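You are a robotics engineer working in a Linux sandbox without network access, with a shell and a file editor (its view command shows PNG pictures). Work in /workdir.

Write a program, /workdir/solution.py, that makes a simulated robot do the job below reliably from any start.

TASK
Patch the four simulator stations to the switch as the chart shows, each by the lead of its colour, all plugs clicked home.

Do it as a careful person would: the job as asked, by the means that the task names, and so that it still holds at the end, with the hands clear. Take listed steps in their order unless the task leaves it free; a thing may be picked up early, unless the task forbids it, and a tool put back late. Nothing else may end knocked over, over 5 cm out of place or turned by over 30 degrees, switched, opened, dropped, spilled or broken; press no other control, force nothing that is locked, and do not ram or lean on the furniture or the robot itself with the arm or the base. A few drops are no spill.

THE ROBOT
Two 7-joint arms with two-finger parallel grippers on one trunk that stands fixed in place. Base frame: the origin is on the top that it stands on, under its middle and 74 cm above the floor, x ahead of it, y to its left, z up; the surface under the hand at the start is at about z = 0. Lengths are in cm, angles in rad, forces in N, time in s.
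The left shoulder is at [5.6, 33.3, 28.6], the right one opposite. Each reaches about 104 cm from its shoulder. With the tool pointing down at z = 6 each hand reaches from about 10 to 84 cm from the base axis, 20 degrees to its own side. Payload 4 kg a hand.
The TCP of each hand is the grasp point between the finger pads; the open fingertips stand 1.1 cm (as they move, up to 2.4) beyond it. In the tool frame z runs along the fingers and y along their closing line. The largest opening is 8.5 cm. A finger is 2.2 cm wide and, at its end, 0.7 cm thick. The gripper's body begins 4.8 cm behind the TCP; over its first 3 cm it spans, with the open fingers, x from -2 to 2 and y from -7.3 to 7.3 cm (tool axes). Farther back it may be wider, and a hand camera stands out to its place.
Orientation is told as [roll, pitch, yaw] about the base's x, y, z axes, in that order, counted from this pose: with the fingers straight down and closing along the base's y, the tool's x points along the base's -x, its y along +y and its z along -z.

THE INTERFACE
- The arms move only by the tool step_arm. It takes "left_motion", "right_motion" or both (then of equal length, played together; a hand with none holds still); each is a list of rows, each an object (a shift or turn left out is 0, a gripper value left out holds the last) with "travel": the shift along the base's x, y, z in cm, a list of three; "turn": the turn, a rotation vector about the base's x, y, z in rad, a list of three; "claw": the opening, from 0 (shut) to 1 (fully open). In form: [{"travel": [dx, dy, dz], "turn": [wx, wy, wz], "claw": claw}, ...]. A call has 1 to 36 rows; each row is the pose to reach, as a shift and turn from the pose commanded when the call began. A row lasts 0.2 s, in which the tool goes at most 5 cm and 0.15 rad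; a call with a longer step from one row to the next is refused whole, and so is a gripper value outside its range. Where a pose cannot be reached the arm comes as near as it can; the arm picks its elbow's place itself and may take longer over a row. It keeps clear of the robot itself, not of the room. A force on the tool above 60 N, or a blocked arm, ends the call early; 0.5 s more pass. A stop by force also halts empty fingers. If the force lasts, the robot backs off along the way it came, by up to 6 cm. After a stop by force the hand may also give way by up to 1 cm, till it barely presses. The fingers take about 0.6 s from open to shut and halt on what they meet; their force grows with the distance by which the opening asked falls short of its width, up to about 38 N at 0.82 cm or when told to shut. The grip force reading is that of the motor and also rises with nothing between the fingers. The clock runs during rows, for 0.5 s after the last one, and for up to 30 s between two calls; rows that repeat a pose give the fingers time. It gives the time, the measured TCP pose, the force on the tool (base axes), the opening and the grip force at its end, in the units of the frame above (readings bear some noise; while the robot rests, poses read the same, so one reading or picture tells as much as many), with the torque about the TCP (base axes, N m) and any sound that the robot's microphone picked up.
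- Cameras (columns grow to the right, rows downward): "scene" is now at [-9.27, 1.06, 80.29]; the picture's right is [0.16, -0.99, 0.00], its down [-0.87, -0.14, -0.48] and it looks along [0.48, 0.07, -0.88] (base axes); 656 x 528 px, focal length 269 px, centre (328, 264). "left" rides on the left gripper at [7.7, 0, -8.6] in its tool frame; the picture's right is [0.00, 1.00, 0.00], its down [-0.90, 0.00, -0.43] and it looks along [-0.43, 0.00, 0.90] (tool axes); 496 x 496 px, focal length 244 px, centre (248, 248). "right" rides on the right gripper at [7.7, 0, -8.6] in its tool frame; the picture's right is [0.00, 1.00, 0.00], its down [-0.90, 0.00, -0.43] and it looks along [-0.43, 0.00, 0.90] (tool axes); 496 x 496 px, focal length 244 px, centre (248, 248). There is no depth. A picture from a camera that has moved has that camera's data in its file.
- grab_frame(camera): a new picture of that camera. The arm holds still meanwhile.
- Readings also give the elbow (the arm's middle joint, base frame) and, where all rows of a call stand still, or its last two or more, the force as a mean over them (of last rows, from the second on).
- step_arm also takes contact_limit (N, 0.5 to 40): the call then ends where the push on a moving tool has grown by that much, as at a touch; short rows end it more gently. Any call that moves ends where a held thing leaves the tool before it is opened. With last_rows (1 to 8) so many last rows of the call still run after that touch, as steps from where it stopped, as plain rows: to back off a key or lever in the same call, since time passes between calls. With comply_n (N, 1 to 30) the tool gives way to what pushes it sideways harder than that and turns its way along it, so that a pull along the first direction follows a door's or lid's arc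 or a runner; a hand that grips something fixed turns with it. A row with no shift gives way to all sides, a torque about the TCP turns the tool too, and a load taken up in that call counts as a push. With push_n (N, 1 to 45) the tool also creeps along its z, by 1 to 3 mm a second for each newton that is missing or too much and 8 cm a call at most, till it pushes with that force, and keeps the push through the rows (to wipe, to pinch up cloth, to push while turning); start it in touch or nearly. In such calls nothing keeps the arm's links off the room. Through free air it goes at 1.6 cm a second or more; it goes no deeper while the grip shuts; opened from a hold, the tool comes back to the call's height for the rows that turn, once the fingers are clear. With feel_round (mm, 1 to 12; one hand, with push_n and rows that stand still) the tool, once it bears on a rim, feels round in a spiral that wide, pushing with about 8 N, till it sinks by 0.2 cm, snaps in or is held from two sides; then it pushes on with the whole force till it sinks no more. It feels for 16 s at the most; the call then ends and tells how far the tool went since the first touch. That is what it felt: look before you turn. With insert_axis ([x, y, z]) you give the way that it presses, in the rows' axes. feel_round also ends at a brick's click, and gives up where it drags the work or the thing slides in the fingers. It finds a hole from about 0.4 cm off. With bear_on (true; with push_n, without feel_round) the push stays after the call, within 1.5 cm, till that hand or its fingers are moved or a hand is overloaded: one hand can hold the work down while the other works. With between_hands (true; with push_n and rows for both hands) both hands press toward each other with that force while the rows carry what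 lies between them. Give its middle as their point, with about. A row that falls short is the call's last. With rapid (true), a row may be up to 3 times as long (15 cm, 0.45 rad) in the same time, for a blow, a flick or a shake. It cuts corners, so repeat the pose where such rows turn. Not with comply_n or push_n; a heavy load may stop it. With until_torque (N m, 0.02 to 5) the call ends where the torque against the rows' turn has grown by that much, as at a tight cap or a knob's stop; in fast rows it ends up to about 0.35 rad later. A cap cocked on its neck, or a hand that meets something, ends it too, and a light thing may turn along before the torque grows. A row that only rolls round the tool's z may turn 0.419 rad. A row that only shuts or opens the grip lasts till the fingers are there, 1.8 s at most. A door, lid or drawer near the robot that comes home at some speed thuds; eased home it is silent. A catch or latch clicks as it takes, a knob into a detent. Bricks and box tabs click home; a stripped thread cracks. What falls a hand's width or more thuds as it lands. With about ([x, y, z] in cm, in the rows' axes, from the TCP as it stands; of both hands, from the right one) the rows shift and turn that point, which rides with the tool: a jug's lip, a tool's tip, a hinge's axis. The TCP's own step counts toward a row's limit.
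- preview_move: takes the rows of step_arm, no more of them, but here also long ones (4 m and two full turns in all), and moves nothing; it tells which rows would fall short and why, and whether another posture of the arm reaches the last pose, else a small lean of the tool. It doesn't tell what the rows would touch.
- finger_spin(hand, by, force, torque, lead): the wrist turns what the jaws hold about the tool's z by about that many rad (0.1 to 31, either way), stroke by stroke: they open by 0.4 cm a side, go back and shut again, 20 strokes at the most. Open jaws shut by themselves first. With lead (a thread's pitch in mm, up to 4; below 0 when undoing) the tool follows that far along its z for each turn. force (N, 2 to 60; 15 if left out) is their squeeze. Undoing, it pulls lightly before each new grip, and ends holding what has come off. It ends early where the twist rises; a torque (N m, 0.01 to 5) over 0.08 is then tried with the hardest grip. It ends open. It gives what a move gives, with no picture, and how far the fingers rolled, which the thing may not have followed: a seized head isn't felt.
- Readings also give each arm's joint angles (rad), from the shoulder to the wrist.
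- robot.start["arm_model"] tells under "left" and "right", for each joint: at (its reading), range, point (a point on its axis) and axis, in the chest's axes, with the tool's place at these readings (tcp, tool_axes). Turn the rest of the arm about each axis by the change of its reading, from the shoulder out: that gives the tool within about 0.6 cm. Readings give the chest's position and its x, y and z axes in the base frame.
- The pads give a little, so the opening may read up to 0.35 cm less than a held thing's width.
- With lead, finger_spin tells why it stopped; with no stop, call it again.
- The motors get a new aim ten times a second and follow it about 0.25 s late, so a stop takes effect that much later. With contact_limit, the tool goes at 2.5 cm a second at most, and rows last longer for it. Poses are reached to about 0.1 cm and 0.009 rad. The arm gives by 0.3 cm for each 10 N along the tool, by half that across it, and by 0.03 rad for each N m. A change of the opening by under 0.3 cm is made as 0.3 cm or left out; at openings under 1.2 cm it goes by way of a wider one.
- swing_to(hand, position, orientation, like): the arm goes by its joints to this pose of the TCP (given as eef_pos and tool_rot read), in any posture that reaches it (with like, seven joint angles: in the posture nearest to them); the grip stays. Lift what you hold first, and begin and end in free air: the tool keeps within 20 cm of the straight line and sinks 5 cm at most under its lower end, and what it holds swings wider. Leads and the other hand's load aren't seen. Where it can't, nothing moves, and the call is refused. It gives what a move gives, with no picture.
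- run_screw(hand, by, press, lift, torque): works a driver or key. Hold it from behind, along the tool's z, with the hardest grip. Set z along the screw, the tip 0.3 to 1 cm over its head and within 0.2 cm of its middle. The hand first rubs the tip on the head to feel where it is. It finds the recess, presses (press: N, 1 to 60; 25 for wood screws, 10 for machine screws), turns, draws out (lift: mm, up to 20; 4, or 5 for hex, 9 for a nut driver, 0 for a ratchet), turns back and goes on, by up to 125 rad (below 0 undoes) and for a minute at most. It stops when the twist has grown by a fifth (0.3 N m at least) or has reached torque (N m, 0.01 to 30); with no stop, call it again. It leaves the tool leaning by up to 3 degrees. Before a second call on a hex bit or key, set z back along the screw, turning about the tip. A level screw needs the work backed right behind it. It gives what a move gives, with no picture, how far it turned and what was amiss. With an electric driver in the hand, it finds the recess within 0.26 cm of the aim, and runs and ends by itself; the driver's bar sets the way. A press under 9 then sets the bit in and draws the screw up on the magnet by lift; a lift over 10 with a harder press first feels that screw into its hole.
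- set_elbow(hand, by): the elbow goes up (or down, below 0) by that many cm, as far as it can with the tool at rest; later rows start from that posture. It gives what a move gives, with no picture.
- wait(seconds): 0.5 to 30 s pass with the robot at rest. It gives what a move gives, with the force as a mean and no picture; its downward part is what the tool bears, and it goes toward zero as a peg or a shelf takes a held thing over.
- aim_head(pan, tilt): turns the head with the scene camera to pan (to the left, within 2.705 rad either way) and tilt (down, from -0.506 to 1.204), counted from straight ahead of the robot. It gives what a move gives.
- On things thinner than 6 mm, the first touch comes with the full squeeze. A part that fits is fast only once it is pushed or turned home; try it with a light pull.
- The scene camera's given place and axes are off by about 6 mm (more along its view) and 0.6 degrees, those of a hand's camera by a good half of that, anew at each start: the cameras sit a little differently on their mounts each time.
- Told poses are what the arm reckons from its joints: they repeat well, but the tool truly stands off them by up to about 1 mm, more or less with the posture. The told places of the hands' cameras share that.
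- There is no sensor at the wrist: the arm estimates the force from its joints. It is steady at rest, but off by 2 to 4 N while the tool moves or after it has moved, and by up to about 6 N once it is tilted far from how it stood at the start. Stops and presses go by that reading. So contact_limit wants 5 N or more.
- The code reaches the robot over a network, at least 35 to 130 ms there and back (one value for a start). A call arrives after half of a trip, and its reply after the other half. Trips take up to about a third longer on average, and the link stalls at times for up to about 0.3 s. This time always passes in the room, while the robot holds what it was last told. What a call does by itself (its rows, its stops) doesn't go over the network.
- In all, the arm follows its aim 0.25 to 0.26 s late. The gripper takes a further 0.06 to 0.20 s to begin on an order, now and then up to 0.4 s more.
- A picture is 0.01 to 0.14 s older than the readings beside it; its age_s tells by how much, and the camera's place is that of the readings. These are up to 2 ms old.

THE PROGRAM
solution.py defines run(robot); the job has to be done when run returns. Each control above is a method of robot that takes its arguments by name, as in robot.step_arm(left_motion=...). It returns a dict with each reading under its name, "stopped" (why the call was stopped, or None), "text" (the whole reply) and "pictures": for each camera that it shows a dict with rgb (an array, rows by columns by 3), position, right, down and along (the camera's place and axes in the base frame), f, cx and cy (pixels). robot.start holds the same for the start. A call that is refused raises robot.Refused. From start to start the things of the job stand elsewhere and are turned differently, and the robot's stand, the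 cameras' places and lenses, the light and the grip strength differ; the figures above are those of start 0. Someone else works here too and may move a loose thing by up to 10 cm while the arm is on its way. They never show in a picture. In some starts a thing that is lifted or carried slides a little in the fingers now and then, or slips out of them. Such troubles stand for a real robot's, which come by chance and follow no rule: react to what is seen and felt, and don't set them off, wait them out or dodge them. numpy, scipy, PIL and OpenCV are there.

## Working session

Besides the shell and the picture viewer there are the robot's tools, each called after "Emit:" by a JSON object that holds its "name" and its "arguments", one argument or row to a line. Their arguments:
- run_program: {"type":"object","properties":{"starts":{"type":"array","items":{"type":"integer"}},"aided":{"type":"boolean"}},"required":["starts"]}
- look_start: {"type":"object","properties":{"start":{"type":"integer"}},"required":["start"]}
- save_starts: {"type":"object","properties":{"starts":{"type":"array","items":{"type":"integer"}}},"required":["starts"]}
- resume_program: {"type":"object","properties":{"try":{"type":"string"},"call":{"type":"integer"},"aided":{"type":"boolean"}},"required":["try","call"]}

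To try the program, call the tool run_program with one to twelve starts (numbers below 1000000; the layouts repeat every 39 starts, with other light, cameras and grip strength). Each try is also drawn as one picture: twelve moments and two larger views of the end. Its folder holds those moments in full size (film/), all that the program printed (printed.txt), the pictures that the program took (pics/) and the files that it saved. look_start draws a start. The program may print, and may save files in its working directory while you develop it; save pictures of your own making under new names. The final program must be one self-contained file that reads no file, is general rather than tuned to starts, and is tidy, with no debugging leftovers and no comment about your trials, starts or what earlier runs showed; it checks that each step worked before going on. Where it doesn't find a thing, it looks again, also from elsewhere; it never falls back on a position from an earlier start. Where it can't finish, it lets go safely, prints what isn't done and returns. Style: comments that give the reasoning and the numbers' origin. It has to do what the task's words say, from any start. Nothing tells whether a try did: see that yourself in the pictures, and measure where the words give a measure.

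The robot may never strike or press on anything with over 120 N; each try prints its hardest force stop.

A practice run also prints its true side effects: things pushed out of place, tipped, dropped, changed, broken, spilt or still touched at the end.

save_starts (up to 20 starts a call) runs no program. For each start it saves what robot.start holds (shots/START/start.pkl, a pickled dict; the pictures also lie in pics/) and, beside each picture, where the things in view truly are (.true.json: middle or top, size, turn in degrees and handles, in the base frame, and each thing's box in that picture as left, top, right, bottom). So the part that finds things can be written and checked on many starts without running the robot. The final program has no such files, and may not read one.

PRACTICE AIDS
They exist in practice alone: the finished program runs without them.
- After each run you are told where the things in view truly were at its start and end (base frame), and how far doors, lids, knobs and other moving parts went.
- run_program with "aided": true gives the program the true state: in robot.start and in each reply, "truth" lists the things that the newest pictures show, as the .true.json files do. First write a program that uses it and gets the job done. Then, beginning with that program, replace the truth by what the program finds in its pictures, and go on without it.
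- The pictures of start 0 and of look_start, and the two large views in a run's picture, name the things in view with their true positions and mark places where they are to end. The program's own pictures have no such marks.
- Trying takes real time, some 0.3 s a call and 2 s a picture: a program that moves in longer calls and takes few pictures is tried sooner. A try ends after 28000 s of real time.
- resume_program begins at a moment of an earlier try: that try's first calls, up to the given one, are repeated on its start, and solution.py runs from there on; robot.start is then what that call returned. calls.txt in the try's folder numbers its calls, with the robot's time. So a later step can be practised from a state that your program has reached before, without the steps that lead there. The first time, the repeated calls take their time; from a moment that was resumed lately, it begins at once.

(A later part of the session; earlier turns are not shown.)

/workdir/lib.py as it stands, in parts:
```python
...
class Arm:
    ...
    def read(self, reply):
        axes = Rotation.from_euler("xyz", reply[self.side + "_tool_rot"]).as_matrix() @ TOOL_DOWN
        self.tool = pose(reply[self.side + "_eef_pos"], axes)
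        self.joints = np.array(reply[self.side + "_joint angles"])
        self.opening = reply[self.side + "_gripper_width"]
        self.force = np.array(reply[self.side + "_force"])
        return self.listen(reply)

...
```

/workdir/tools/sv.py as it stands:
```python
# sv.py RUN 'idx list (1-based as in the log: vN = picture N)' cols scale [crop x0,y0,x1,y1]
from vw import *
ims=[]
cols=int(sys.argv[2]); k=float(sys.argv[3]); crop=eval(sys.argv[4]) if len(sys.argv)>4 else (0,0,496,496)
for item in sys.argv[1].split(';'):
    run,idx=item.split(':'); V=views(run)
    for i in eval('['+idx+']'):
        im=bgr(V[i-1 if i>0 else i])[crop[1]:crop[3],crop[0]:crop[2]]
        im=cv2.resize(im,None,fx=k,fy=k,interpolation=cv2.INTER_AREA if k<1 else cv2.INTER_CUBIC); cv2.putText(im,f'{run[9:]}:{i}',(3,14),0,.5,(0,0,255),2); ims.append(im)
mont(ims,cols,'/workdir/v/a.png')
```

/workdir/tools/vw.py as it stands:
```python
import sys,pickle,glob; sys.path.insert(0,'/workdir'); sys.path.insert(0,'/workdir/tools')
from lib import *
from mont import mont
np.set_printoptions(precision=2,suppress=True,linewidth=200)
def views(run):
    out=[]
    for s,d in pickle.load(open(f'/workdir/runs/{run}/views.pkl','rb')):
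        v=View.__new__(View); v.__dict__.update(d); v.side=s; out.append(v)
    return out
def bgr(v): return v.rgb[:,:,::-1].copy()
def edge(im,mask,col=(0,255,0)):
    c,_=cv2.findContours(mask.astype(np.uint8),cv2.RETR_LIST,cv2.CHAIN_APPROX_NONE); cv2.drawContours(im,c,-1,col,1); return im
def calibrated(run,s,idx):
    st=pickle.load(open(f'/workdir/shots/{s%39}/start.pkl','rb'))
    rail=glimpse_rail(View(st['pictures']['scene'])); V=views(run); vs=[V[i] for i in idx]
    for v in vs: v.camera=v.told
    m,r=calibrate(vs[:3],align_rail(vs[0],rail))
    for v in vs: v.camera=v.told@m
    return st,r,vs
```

View /workdir/v/a.png

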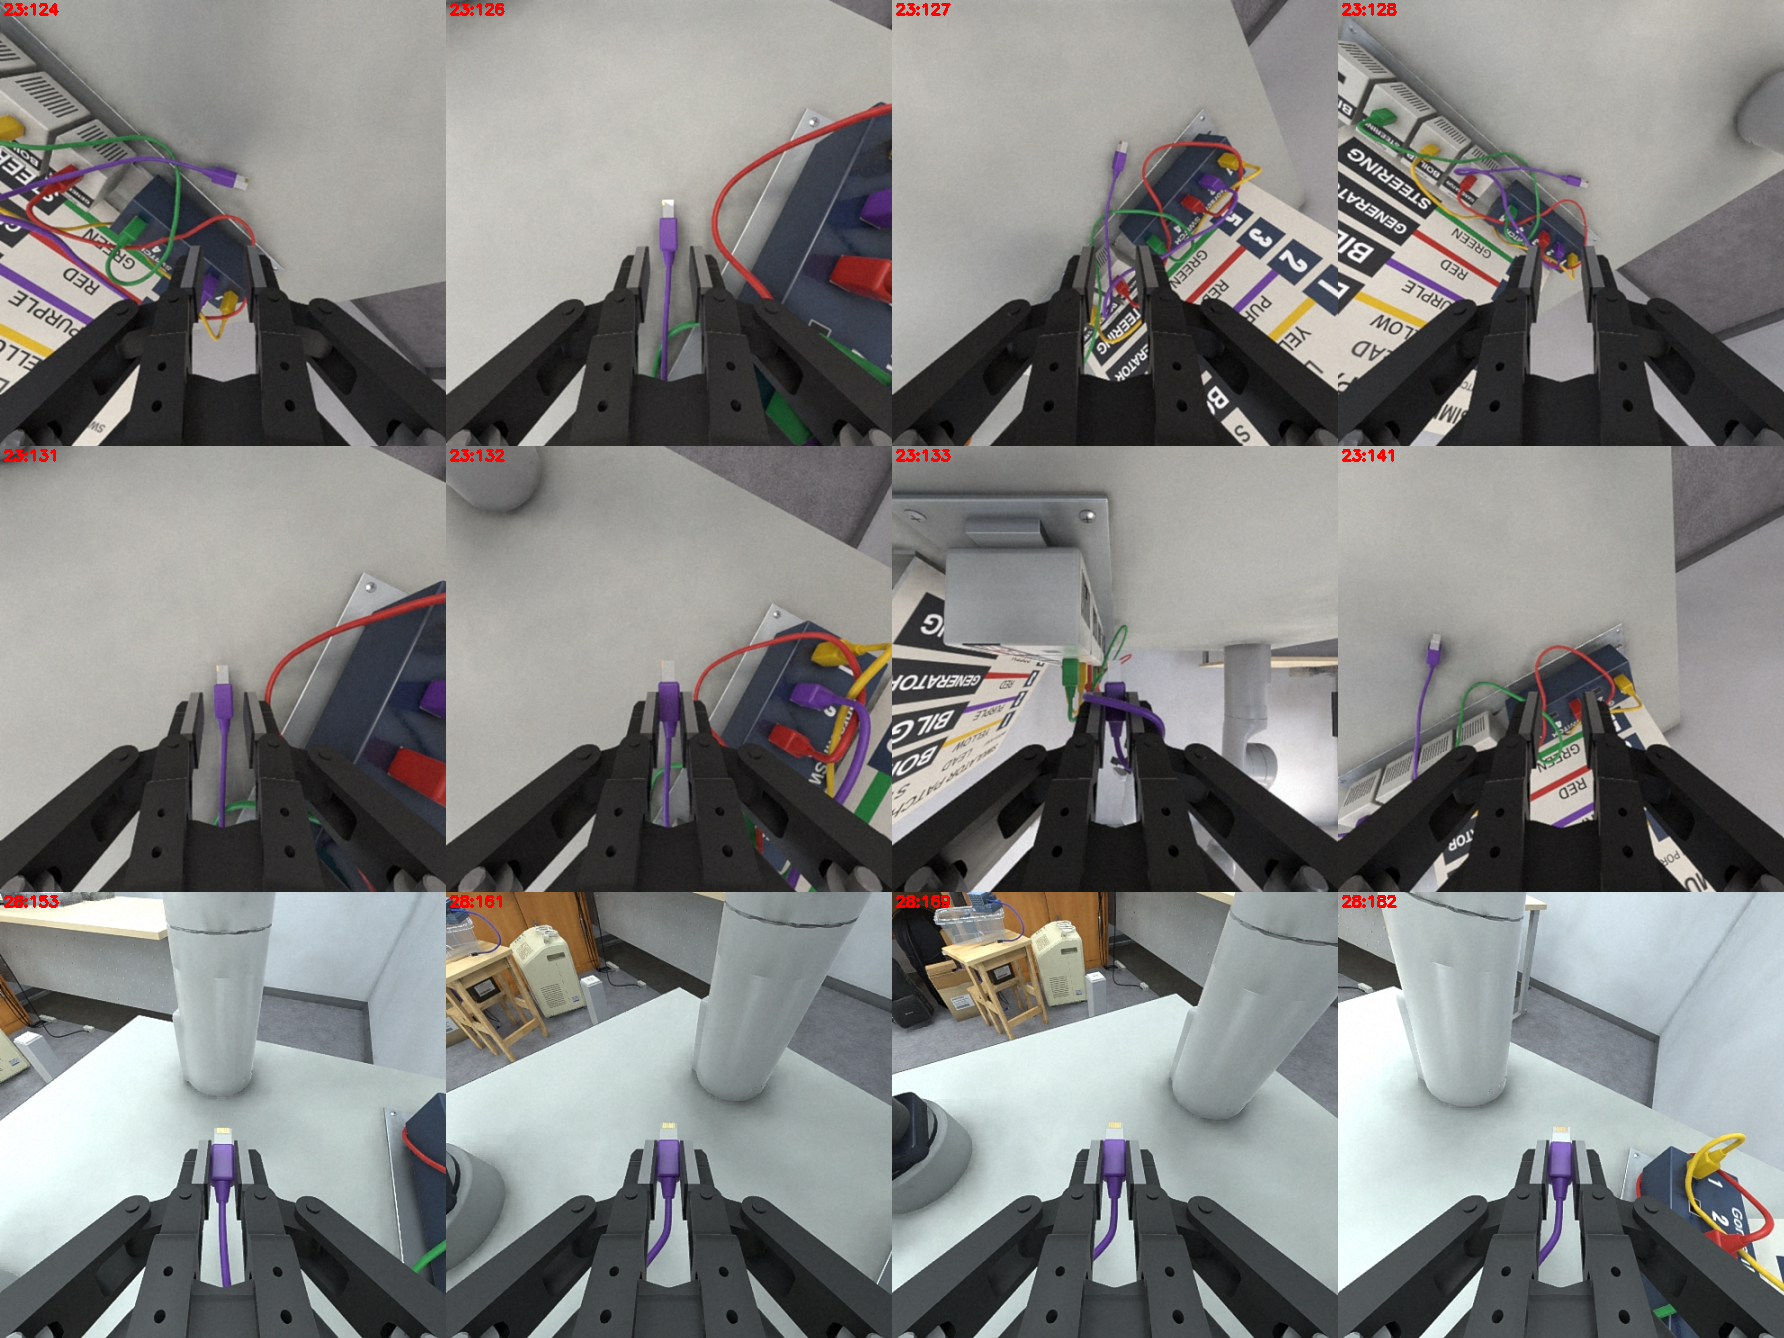

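```bash
cd /workdir && sed -n '/^1624/,/^1800/p' runs/037_start28/log.txt | grep "check_hold\|SEAT\|onward\|step_arm" | cut -c1-330; cd tools; python sv.py '037_start28:154,155,162,163;037_start28:170,171,183,184;037_start28:148,156,172,185' 4 0.9
```

```text
1645.2 #622 v152 onward_route port 1 seat[-1. -0.] run 4.0 way[1.21 0.   0.  ] (0.1s)
1649.3 #624 v153 check_hold tip[0.38 0.04 0.71] lean24.3 mis 0.08/0.05 at [13.02 15.8   9.04] T[(array([13. , 15.9,  8.9]), -160, 90, 9.6)] (0.1s)
1657.3 #626 v154 check_hold tip[0.56 0.04 0.71] lean24.3 mis 0.07/0.03 at [27.78 26.19  8.66] T[(array([27.9, 26.2,  8.4]), -90, 1, 10.3)] (0.1s)
1676.7 #628 v154     step_arm {'push_n': 10, 'feel_round': 4, 'insert_axis': [0, 0, -1]} None ['the right tool went since the first touch: [-0.12, 0.77, -0.35]'] ['F[ 0.5 -1.   8.7] at[30.05 27.05 10.52] w1.40']
1676.7 #628 v154     SEAT est [0.02 0.95 1.49]
1676.7 #629 v155 check_hold tip[0.55 0.04 0.72] lean24.2 mis 0.07/0.03 at [31.81 27.11  8.27] T[(array([31.9, 27.1,  8.1]), -88, 0, 9.9)] (0.1s)
1734.7 #654 v160 onward_route port 1 seat[-1. -0.] run 1.0 way[0.73 0.   0.  ] (0.0s)
1738.7 #656 v161 check_hold tip[0.2  0.02 0.68] lean30.1 mis 0.07/0.05 at [11.84 16.32  9.07] T[(array([11.8, 16.4,  8.9]), -132, 90, 9.6)] (0.1s)
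1747.2 #658 v162 check_hold tip[0.31 0.05 0.68] lean30.0 mis 0.06/0.03 at [30.76 26.13  8.49] T[(array([30.8, 26.1,  8.3]), -90, 1, 10.2)] (0.1s)
1762.2 #660 v162     step_arm {'push_n': 10, 'feel_round': 4, 'insert_axis': [0, 0, -1]} None ['the right tool went since the first touch: [-0.25, -0.69, -0.49]'] ['F[ 5.4 -0.1  8.6] at[29.72 25.61 10.49] w1.40']
1762.2 #660 v162     SEAT est [-0.12 -0.6   1.33]
1762.2 #661 v163 check_hold tip[0.53 0.06 0.69] lean30.0 mis 0.12/0.04 at [31.67 25.58  8.34] T[(array([32. , 25.6,  8.1]), -93, 10, 10.0)] (0.1s)
1826.8 #685 v168 onward_route port 1 seat[-1. -0.] run 1.0 way[0.49 0.   0.  ] (0.0s)
1830.9 #687 v169 check_hold tip[0.22 0.01 0.64] lean30.0 mis 0.06/0.05 at [11.72 16.3   9.11] T[(array([11.6, 16.4,  9. ]), -117, 90, 9.6)] (0.1s)
1839.2 #689 v170 check_hold tip[0.28 0.05 0.64] lean30.0 mis 0.06/0.03 at [30.73 26.25  8.56] T[(array([30.8, 26.2,  8.4]), -90, 1, 10.2)] (0.1s)
1857.5 #691 v170     step_arm {'push_n': 10, 'feel_round': 4, 'insert_axis': [0, 0, -1]} None ['the right tool went since the first touch: [0.07, 0.47, -0.36]'] ['F[-0.6 -1.3  9.9] at[29.99 26.59 10.63] w1.40']
1857.5 #691 v170     SEAT est [0.11 0.54 1.44]
1857.5 #692 v171 check_hold tip[0.3  0.03 0.64] lean30.0 mis 0.07/0.02 at [31.89 26.68  8.25] T[(array([32. , 26.7,  8.1]), -87, 1, 9.9)] (0.1s)
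1962.7 #734 v181 onward_route port 1 seat[-1. -0.] run 4.0 way[1.04 0.   0.  ] (0.1s)
1966.8 #736 v182 check_hold tip[0.25 0.06 0.77] lean23.7 mis 0.08/0.04 at [20.2  23.12  9.09] T[(array([20.2, 23.1,  9.1]), -160, 89, 9.9)] (0.1s)
1971.2 #738 v183 check_hold tip[0.35 0.03 0.77] lean23.6 mis 0.08/0.02 at [27.7  26.16  8.48] T[(array([27.6, 26.1,  8.3]), -92, 0, 10.2)] (0.1s)
1990.8 #740 v183     step_arm {'push_n': 10, 'feel_round': 4, 'insert_axis': [0, 0, -1]} None ['the right tool went since the first touch: [-0.11, -0.93, -0.26]'] ['F[-0.9 -0.9  7.7] at[29.95 25.28 10.66] w1.40']
1990.8 #740 v183     SEAT est [-0.08 -1.02  1.39]
1990.8 #741 v184 check_hold tip[0.4  0.01 0.77] lean23.6 mis 0.06/0.03 at [31.69 25.11  8.23] T[(array([31.6, 25.1,  8.1]), -94, 3, 10.0)] (0.1s)
2055.5 #766 v189 onward_route port 1 seat[-1. -0.] run 1.0 way[0.89 0.   0.  ] (0.1s)
2059.6 #768 v190 check_hold tip[0.16 0.04 0.89] lean29.6 mis 0.07/0.04 at [20.46 23.45  9.98] T[(array([20.4, 23.5,  9.9]), -149, 90, 10.7)] (0.1s)
2064.3 #770 v191 check_hold tip[0.29 0.   0.9 ] lean29.6 mis 0.07/0.03 at [30.76 26.19  8.58] T[(array([30.8, 26.2,  8.4]), -95, 1, 10.3)] (0.1s)
2082.9 #772 v191     step_arm {'push_n': 10, 'feel_round': 4, 'insert_axis': [0, 0, -1]} None ['the right tool went since the first touch: [-0.14, 0.11, -0.19]'] ['F[ 0.7 -4.1 10.8] at[29.57 26.38 10.78] w1.40']
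2082.9 #772 v191     SEAT est [-0.06  0.12  1.61]
2082.9 #773 v192 check_hold tip[0.33 0.02 0.9 ] lean29.5 mis 0.07/0.03 at [31.73 26.28  8.44] T[(array([31.7, 26.3,  8.3]), -92, 3, 10.2)] (0.1s)
2153.2 #797 v197 onward_route port 1 seat[-1. -0.] run 1.0 way[0.69 0.   0.  ] (0.0s)
2157.2 #799 v198 check_hold tip[0.11 0.07 0.83] lean29.8 mis 0.08/0.05 at [20.84 23.71  8.88] T[(array([20.7, 23.8,  8.8]), -140, 90, 9.6)] (0.1s)
2161.8 #801 v199 check_hold tip[0.2  0.03 0.84] lean29.7 mis 0.07/0.04 at [30.79 26.27  8.51] T[(array([30.8, 26.2,  8.3]), -96, 10, 10.3)] (0.1s)
2180.3 #803 v199     step_arm {'push_n': 10, 'feel_round': 4, 'insert_axis': [0, 0, -1]} None ['the right tool went since the first touch: [-0.48, -0.54, -0.29]'] ['F[3.2 0.  7.2] at[29.35 25.66 10.69] w1.40']
2180.3 #803 v199     SEAT est [-0.36 -0.6   1.41]
2180.3 #804 v200 check_hold tip[0.3  0.02 0.84] lean29.7 mis 0.05/0.03 at [31.42 25.54  8.29] T[(array([31.5, 25.5,  8.1]), -93, 7, 10.0)] (0.1s)
2281.9 #832 v205     step_arm {'contact_limit': 8} stopped in row 5 (right hand): the force on the tool changed by as much as was asked; the commanded pose now lies on the row's line, as far along as the tool got [] ['F[ 2.7 -0.6  2.3] at[20.65  8.51  3.23] w1.40']
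```

View /workdir/v/a.png

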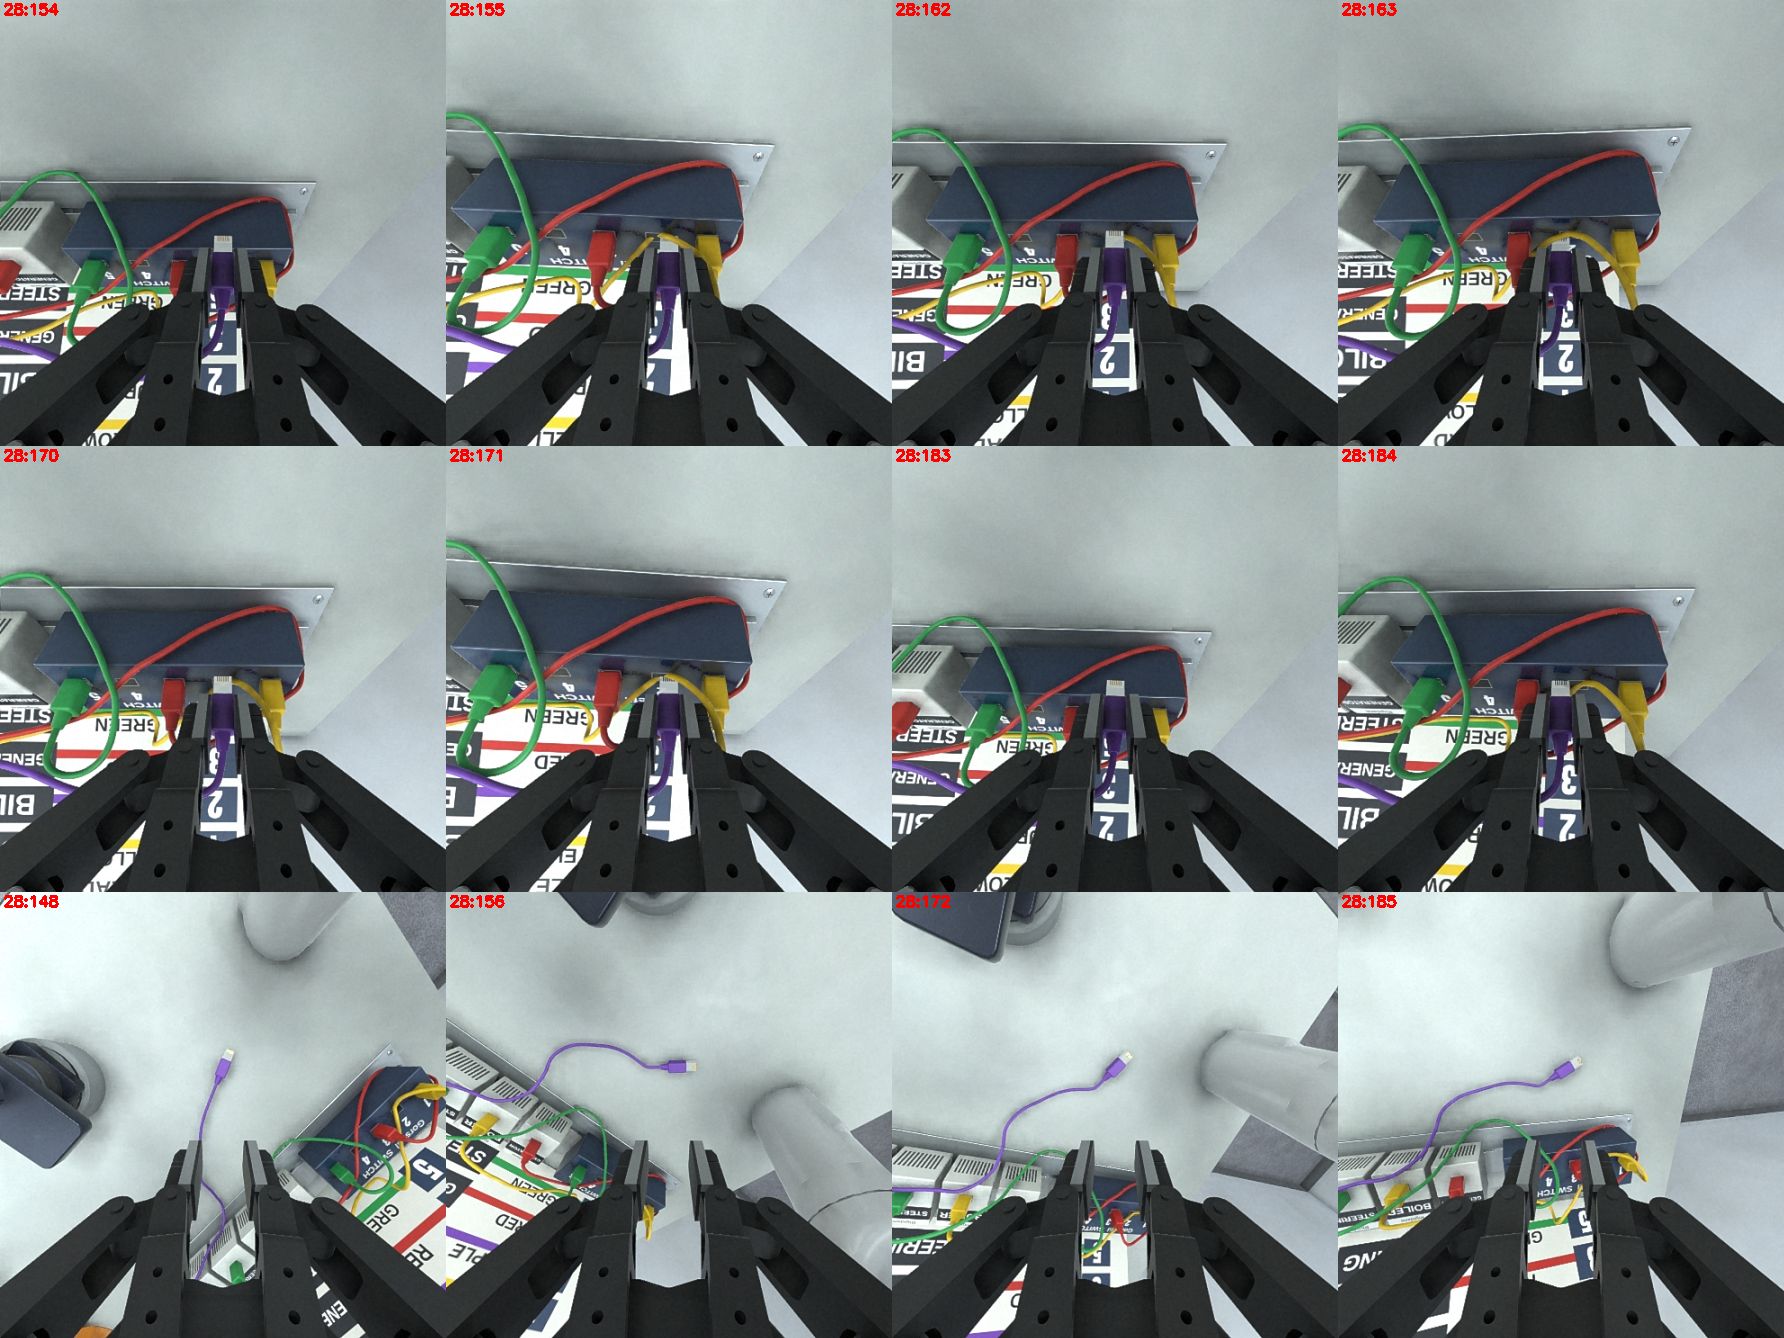

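```bash
cd /workdir && python - <<'E'
import glob,re
for f in sorted(glob.glob('runs/037_start*/log.txt')):
    L=open(f).read().split('\n'); done={}
    for i,l in enumerate(L):
        if 'look_for' in l: c=l.split('look_for ')[1].split()[0]
        if 'DONE' in l: done[c]=done.get(c,0)+1
        m=re.search(r'onward_route port (\d) seat(\[.*?\]).*way\[ *(\S+) +(\S+) +([\d.]+)',l)
        if m and (abs(float(m[3]))>2.4 or float(m[5])>0):
            rest=[]
            for k in L[i+1:]:
                if 'look_for' in k: break
                rest.append(k)
            t='\n'.join(rest)
            print(f[5:16],l[:16],c,'2nd' if done.get(c) else '1st',m[1],m[2],'sw',m[3],'hoist',m[5],'OK' if 'DONE' in t else re.findall(r'SETBACK in (.{50})',t)[:1],'POP' if 'pop' in t else '')
E
python tools/att.py 037 > /tmp/att_037.txt; awk '/==/{s=$2} s!~/t2[38]$/' /tmp/att_037.txt | grep -v " OK$" | grep " w\|==\|[A-Z][A-Z][A-Z]\|insp" | cut -c1-170
```

```text
037_start11  287.7 #136 v39  yellow 1st 6 [-1. -0.] sw -4.35 hoist 0. OK 
037_start11  522.6 #238 v65  yellow 2nd 0 [-1. -0.] sw -0.29 hoist 19.79 OK 
037_start11 1111.7 #503 v121 purple 2nd 8 [ 0. -1.] sw -4.27 hoist 0. OK POP
037_start11 1273.6 #576 v139 purple 2nd 1 [-1. -0.] sw 0.13 hoist 13.65 ['push_home : the purple plug has missed its port  m'] 
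037_start11 1373.9 #606 v147 purple 2nd 1 [-1. -0.] sw -0.11 hoist 13.86 OK 
037_start22  517.5 #234 v59  yellow 2nd 0 [-0.  1.] sw -0.59 hoist 14.3 OK 
037_start23  522.5 #243 v65  yellow 2nd 0 [-1. -0.] sw 0.72 hoist 23.55 ['push_home : the yellow plug has missed its port  m'] 
037_start23  795.3 #333 v86  yellow 2nd 0 [0. 1.] sw 4.7 hoist 18.71 OK 
037_start23 1261.0 #528 v131 purple 2nd 8 [ 0. -1.] sw -3.65 hoist 0. OK POP
037_start25  640.2 #291 v71  yellow 2nd 0 [0. 1.] sw -0.6 hoist 14.32 ['plug_in : the left arm was stopped in row 5 (left '] 
037_start25  786.3 #340 v82  yellow 2nd 0 [0. 1.] sw -0.14 hoist 24.44 ['plug_in : the left arm was stopped in row 4 (left '] 
037_start25 1013.9 #426 v101 yellow 2nd 0 [-1.  0.] sw 0.77 hoist 18.96 OK 
037_start26  518.1 #246 v64  red 2nd 2 [0. 1.] sw 4.19 hoist 0. OK 
037_start26  761.1 #342 v83  yellow 2nd 0 [0. 1.] sw -0.37 hoist 23.1 OK 
037_start26 1412.6 #596 v144 purple 2nd 8 [-1.  0.] sw 4.51 hoist 0. ['plug_in : the right arm was stopped in row 14 (rig'] 
037_start26 1495.7 #627 v150 purple 2nd 8 [-1.  0.] sw -2.77 hoist 0. OK 
037_start28  494.3 #217 v55  yellow 2nd 0 [ 0. -1.] sw 2.52 hoist 23.48 [] 
037_start28  711.4 #283 v71  yellow 2nd 0 [0. 1.] sw 4.38 hoist 21.37 OK 
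037_start28 1286.7 #475 v113 purple 1st 8 [-1.  0.] sw 2.67 hoist 0. OK 
037_start29  739.9 #327 v82  yellow 2nd 0 [-0.  1.] sw -0.67 hoist 14.06 OK 
037_start30  479.4 #222 v57  yellow 2nd 0 [-0.  1.] sw -0.5 hoist 24.02 OK 
037_start32  367.1 #179 v49  yellow 2nd 0 [-0.  1.] sw -0.63 hoist 14.32 OK 
037_start32  684.0 #314 v79  purple 1st 1 [-1. -0.] sw -4.4 hoist 0. OK 
037_start33  493.7 #225 v57  yellow 2nd 0 [0. 1.] sw -0.28 hoist 23.17 OK 
037_start35  115.5 #54 v19 o red 1st 5 [-1.  0.] sw 4.67 hoist 0. OK 
037_start35  775.8 #320 v77  yellow 1st 6 [-0. -1.] sw -3.07 hoist 0. ['check_hold : the yellow plug has slipped  mis 0.21'] 
037_start35  850.5 #347 v84  yellow 1st 6 [-1.  0.] sw 3.15 hoist 0. OK 
037_start35  936.0 #388 v92  yellow 2nd 0 [-1.  0.] sw 1.45 hoist 22.41 OK 
037_start38  411.1 #192 v49  yellow 2nd 0 [0. 1.] sw -0.73 hoist 13.95 OK 
037_start38  818.7 #381 v94  purple 1st 1 [-1.  0.] sw -4.14 hoist 0. OK 
== 037_start11 [36.73, 11.11]
 334 v45 yel (-8,0) h-131 p-3 r18 T0 l54/0.29 p0L MISSED
 381 v50 yel (-11,-3) h-152 p-13 r0 T12 l62 p0L w1.40 CLASS
 426 v55 yel (-11,-3) h-152 p-13 r-0 T12 l80 spot(-18,-4) w1.40 laid
 739 v87 pur (-15,-9) h96 p-0 r-0 T0 r38/0.41 p1F | (-15,-9) h96 p-0 r-0 T0 r80/0.13 spot(-15,-0) w1.60 LEFT
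 781 v91 pur (-19,-10) h96 p-0 r-0 T0 r70/0.41 p1F | (-19,-10) h96 p-0 r-0 T0 r80/0.26 spot(-22,-0) w1.64 ASKEW
 826 v95 pur (-16,-9) h97 p-0 r-0 T0 r70/0.26 p1F | (-19,-10) h94 p-0 r-0 T0 r100 spot(-22,-4) w1.52 ASKEW
 865 v99 pur (-16,-9) h97 p-0 r-0 T0 r38/0.41 p1F | (-19,-10) h94 p-0 r-0 T0 r80/0.26 spot(-22,-0) w1.60 ASKEW
 906 v103 pur (-16,-9) h97 p-0 r-0 T0 r46/0.41 p1F | (-19,-10) h94 p-0 r-0 T0 r80/0.26 spot(-22,-0) w1.64 est(0.0,-0.8,0.8) OFFPORT
     OUT purple
1193 v130 inspect filled [0, 2, 4, 5, 6, 7, 8] latches 7 (2.3s)
1205 v133 pur (-7,10,z1.1) h157 p-16 r22 T14 r80/0.28 spot(-11,7) w1.40 laid
1251 v137 pur (-12,7,z1.2) h-179 p-14 r23 T13 r38/0.25 p1F w1.40 est(-0.4,-0.5,0.9) OFFPORT
1450 v156 inspect filled [0, 1, 2, 4, 5, 6, 7, 8] latches 8 (1.3s)
== 037_start22 [41.82, 15.95]
  83 v15 red (-6,16) h-99 p-0 r0 T0 r70/0.13 p5F w1.48 CLASS
 131 v20 red (-6,16) h-99 p-0 r0 T0 r-62/0.26 p5F | (-6,16) h-99 p-0 r0 T0 r80/0.13 spot(-15,22) w1.48 laid
 410 v49 yel (-12,-1) h125 p-0 r90 T0 r30/-0.26 p0F w1.33 CLASS
 828 v84 pur (-16,-6) h65 p-0 r-0 T0 l54 p8F | (-16,-6) h65 p-0 r-0 T0 r80 spot(-26,-2) w1.39 laid
1049 v107 inspect filled [0, 1, 2, 4, 5, 6, 7, 8] latches 8 (2.1s)
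== 037_start25 [41.77, 10.87]
 167 v26 red (-13,11) h-124 p-2 r-2 T0 l38 p5F w1.32 >p5R est(-0.3,-0.4,0.6) OFFPORT
 322 v42 yel (-7,2) h88 p0 r-0 T0 l46/-0.13 p6F w1.45 NOSNAP push_from_behind-short
 527 v61 yel (-12,2) h123 p-0 r-0 T0 r30/-0.13 p0F w1.32 CLASS
 614 v69 yel (-12,2) h124 p-0 r90 T0 l-62 p0L w1.27 plug_in-touch
 683 v75 yel (-12,2) h128 p-1 r90 T6 l62 p0L | (-12,2) h128 p-1 r90 T6 l80 spot(-8,7) w1.27 laid
 755 v80 yel (-8,7) h100 p-0 r90 T6 l70 p0L w1.27 plug_in-touch
 834 v86 yel (-8,7) h125 p-0 r90 T0 l70 p0L w1.40 CLASS
 901 v91 yel (-8,7) h124 p2 r6 T0 l62/-0.13 spot(-15,10) w1.48 laid
1402 v145 inspect filled [0, 1, 2, 4, 5, 6, 7, 8] latches 8 (1.8s)
== 037_start26 [41.67, 15.97]
  82 v15 red (-6,21) h-83 p-0 r0 T0 r-62/0.26 p5F w1.48 ASKEW
 122 v20 red (-6,21) h-84 p-0 r0 T0 r-62/0.26 p5F | (-6,21) h-84 p-0 r0 T0 r80/0.13 spot(-19,8) w1.48 laid
 267 v36 red (-15,9) h-78 p-0 r8 T0 l62/-0.41 p2L | (-15,9) h-78 p-0 r8 T0 l100/0.14 spot(-22,8) w1.60 ASKEW
 312 v41 red (-15,9,z1.1) h-130 p-0 r24 T0 l38/0.41 p2L | (-15,9,z1.1) h-130 p-0 r24 T0 l80/0.13 spot(-22,8) w1.40 CLASS
 365 v46 red (-15,9,z1.1) h-130 p-2 r26 T0 l24/0.41 p2B | (-15,9,z1.1) h-130 p-2 r26 T0 l80/0.13 spot(-22,8) w1.51 laid
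 429 v54 red (-22,9) h-149 p-0 r-180 T0 r38 p2F w1.32 CLASS
1005 v107 pur (-19,0) h85 p0 r-0 T0 l46 p8F | (-23,1) h81 p0 r-0 T0 r80 spot(-29,1) w1.40 laid
1079 v115 pur (-19,0) h84 p-0 r90 T0 l30 p1L | (-29,2) h106 p-0 r-7 T0 l80/-0.12 spot(-29,8) w1.40 CLASS
1140 v120 pur (-29,1) h106 p-0 r90 T0 l30 p1L | (-19,0) h83 p-0 r180 T0 l80 spot(-19,8) w1.40 CLASS
1219 v125 pur (-29,1) h105 p0 r-0 T0 l54 p8F | (-29,1) h105 p0 r-0 T0 l80 spot(-29,8) w1.40 laid
1385 v142 pur (-10,6) h-78 p0 r90 T0 r46 p8R w1.40 >p8F plug_in-touch
1573 v159 inspect filled [0, 1, 2, 4, 5, 6, 7, 8] latches 8 (1.4s)
== 037_start29 [41.67, 15.96]
 172 v25 red (-11,14,z1.2) h-137 p-15 r22 T14 l38/0.29 p2L w1.44 CLASS
 220 v29 red (-11,15,z1.2) h-137 p-14 r16 T15 l80/0.13 spot(-15,8) w1.44 laid
 280 v34 red (-15,8) h-133 p-0 r0 T0 l30 p2B w1.40 OK tug tug tug POP#162
     OUT red
 393 v45 inspect filled [5] latches 1 (0.8s)
 409 v48 red (-11,22,z1.6) h-147 p-23 r143 T24 l54/-0.37 p2L w1.44 CLASS
 629 v72 yel (-12,-2) h129 p-0 r0 T0 r30/-0.26 p0F w1.32 CLASS
 985 v106 pur (-20,2) h81 p0 r-0 T0 l30 p1B | (-20,2) h81 p0 r-0 T0 r80 spot(-18,8) w1.40 laid
1206 v130 inspect filled [0, 1, 2, 4, 5, 6, 7, 8] latches 8 (2.1s)
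== 037_start30 [36.63, 10.99]
 366 v47 yel (-12,-0) h118 p-2 r-4 T0 r30 p0F w1.32 CLASS
 960 v110 inspect filled [0, 1, 2, 4, 5, 6, 7, 8] latches 8 (1.8s)
== 037_start32 [36.59, 10.92]
 230 v34 yel (-6,-7) h88 p0 r-0 T0 l-48/-0.26 p6F w1.44 CLASS
 604 v72 pur (-18,2) h66 p0 r-0 T0 l54 p8F | (-14,-0) h66 p0 r-0 T0 r80 spot(-11,3) w1.41 laid
 764 v88 pur (-10,12) h-120 p0 r0 T0 l54 p8F w1.41 OK back_away-short
 857 v99 inspect filled [0, 1, 2, 4, 5, 6, 7, 8] latches 8 (1.9s)
== 037_start33 [36.63, 11.14]
 186 v28 red (-12,17) h-126 p-10 r90 T0 l38 p5R w1.33 est(-0.3,-0.3,0.6) OFFPORT
 257 v35 red (-11,16) h-164 p-0 r90 T0 l80 spot(-12,10) w1.40 laid
 665 v73 gre (-20,20) h-165 p-0 r90 T0 r38 p7R w1.27 LEFT
 722 v79 gre (-15,11) h-137 p-0 r90 T0 r54 p7R w1.33 CLASS
 846 v92 pur (-16,8) h-177 p-7 r0 T0 r38 p1F w1.92 ASKEW
1050 v116 inspect filled [0, 1, 2, 4, 5, 6, 7, 8] latches 8 (1.8s)
== 037_start35 [41.8, 15.91]
 161 v24 red (-8,20) h7 p0 r90 T0 r38 p2F w1.32 CLASS
 249 v31 red (-7,21) h13 p0 r90 T0 l70/0.26 p2L w1.35 SLIP tug
 337 v39 red (1,21,z6.9) h132 p-0 r0 T? l54 p2L w1.41 CLASS
 405 v44 red (-5,29) h137 p-0 r-0 T0 l80/-0.26 spot(-8,22) w1.47 laid
 481 v49 red (-8,23) h-178 p-0 r0 T0 l100/-0.13 spot(-19,12) w1.47 laid
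 656 v65 yel (-6,8) h83 p0 r-0 T0 r46/-0.13 p6F MOVED 0.31/0.25
 703 v70 yel (-7,8) h83 p-0 r-0 T0 r62/-0.13 p6F MOVED 0.31/0.26
 743 v75 yel (-6,8) h83 p-0 r-0 T0 r54/-0.13 p6F | (-6,8) h83 p-0 r-0 T0 r80/-0.13 spot(-8,19) w1.35 >p6R est(0.0,-0.2,-0.6) SLIP
1169 v114 pur (-14,-1) h74 p-0 r-0 T0 l30 p1B | (-14,-1) h74 p-0 r-0 T0 r80 spot(-26,-2) w1.41 laid
1383 v138 inspect filled [0, 1, 2, 4, 5, 6, 7, 8] latches 8 (2.0s)
== 037_start38 [36.63, 11.07]
 291 v39 yel (-13,-5) h134 p-0 r0 T3 r30/-0.26 p0F w1.32 CLASS
 505 v58 gre (-7,4) h-91 p0 r0 T0 r-62/0.13 p4F w1.43 est(-0.1,-0.3,0.8) OFFPORT
 736 v85 pur (-23,-4) h70 p0 r-0 T0 l62 p8F | (-23,-4) h70 p0 r-0 T0 l80 spot(-22,3) w1.40 laid
 914 v106 pur (-9,5) h-98 p0 r90 T0 r54 p8R w1.43 CLASS
1122 v129 inspect filled [0, 1, 2, 4, 5, 6, 7, 8] latches 8 (1.7s)
```

```bash
cd /workdir && cat > tools/wind.py <<'E'
import glob,re,numpy as np
from collections import defaultdict
OFF=np.array([13.6,10.2,6.8,3.4,0,-7.2,-12.8,-18.4,-24]); PAIR={0:6,6:0,1:8,8:1,2:5,5:2,4:7,7:4}
def nums(s): return [float(x) for x in re.findall(r'-?\d+\.?\d*',s)]
wrap=lambda a:(a+np.pi)%(2*np.pi)-np.pi
T=defaultdict(list)
for f in sorted(glob.glob('runs/0[23][0-9]_start*/log.txt')):
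    if f[5:8] not in('024','033','035','036','037'): continue
    L=open(f).read().split('\n'); filled=set(); p=None
    for i,l in enumerate(L):
        b=l[l.find(' v')+1:].partition(' ')[2]
        if b.startswith('survey'): row=nums(b)[:2]
        if b.startswith('look_again'): p=nums(b)
        if 'DONE' in b: filled.add(int(b.split()[3]))
        if b.startswith('inspect filled'): filled=set(map(int,nums(b[:b.index(']')])))
        m=re.search(r'onward_route port (\d) seat(\[.*?\]).*way(\[.*?\])',l)
        if m and PAIR[int(m[1])] in filled and p and abs(p[5])<.7:
            port=int(m[1]); A=np.array([row[0],row[1]+OFF[PAIR[port]]]); d=np.array(p[:2])-A; sw=nums(m[3])[0]
            az0=np.arctan2(-d[1],-d[0]); az1=-np.sign(OFF[port]-OFF[PAIR[port]])*np.pi/2
            a0=wrap(np.arctan2(-p[4],-p[3])-az0); a1=a0+sw-(az1-az0)
            rest=[]
            for k in L[i+1:]:
                if 'look_for' in k: break
                rest.append(k)
            t='\n'.join(rest)
            res='POP' if 'pop' in t else 'OK' if 'DONE' in t else 'touch' if 'SETBACK in plug_in' in t else 'miss' if 'missed its' in t else 'other'
            T[(abs(round(a1/(np.pi/2)))*90,int(abs(OFF[port]-OFF[PAIR[port]])))].append(res)
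from collections import Counter
for k in sorted(T): print(k,dict(Counter(T[k])))
E
python tools/wind.py
```

```text
(0, 14) {'OK': 27, 'other': 4, 'miss': 3}
(0, 18) {'OK': 34, 'miss': 1, 'touch': 1}
(0, 26) {'other': 3, 'OK': 25, 'touch': 14, 'POP': 1}
(0, 34) {'OK': 7, 'touch': 3}
(90, 14) {'OK': 19, 'touch': 1, 'other': 2}
(90, 18) {'OK': 9, 'other': 1}
(90, 26) {'OK': 12, 'other': 2, 'touch': 3, 'POP': 2, 'miss': 3}
(90, 34) {'OK': 30, 'other': 1, 'touch': 4, 'miss': 8}
(180, 26) {'OK': 1, 'other': 2}
(180, 34) {'OK': 1, 'touch': 5, 'miss': 13, 'other': 1}
(270, 14) {'OK': 1, 'POP': 1}
(270, 34) {'touch': 1}
(360, 14) {'OK': 2}
(360, 18) {'OK': 1}
(360, 26) {'OK': 2}
(360, 34) {'POP': 2}
```

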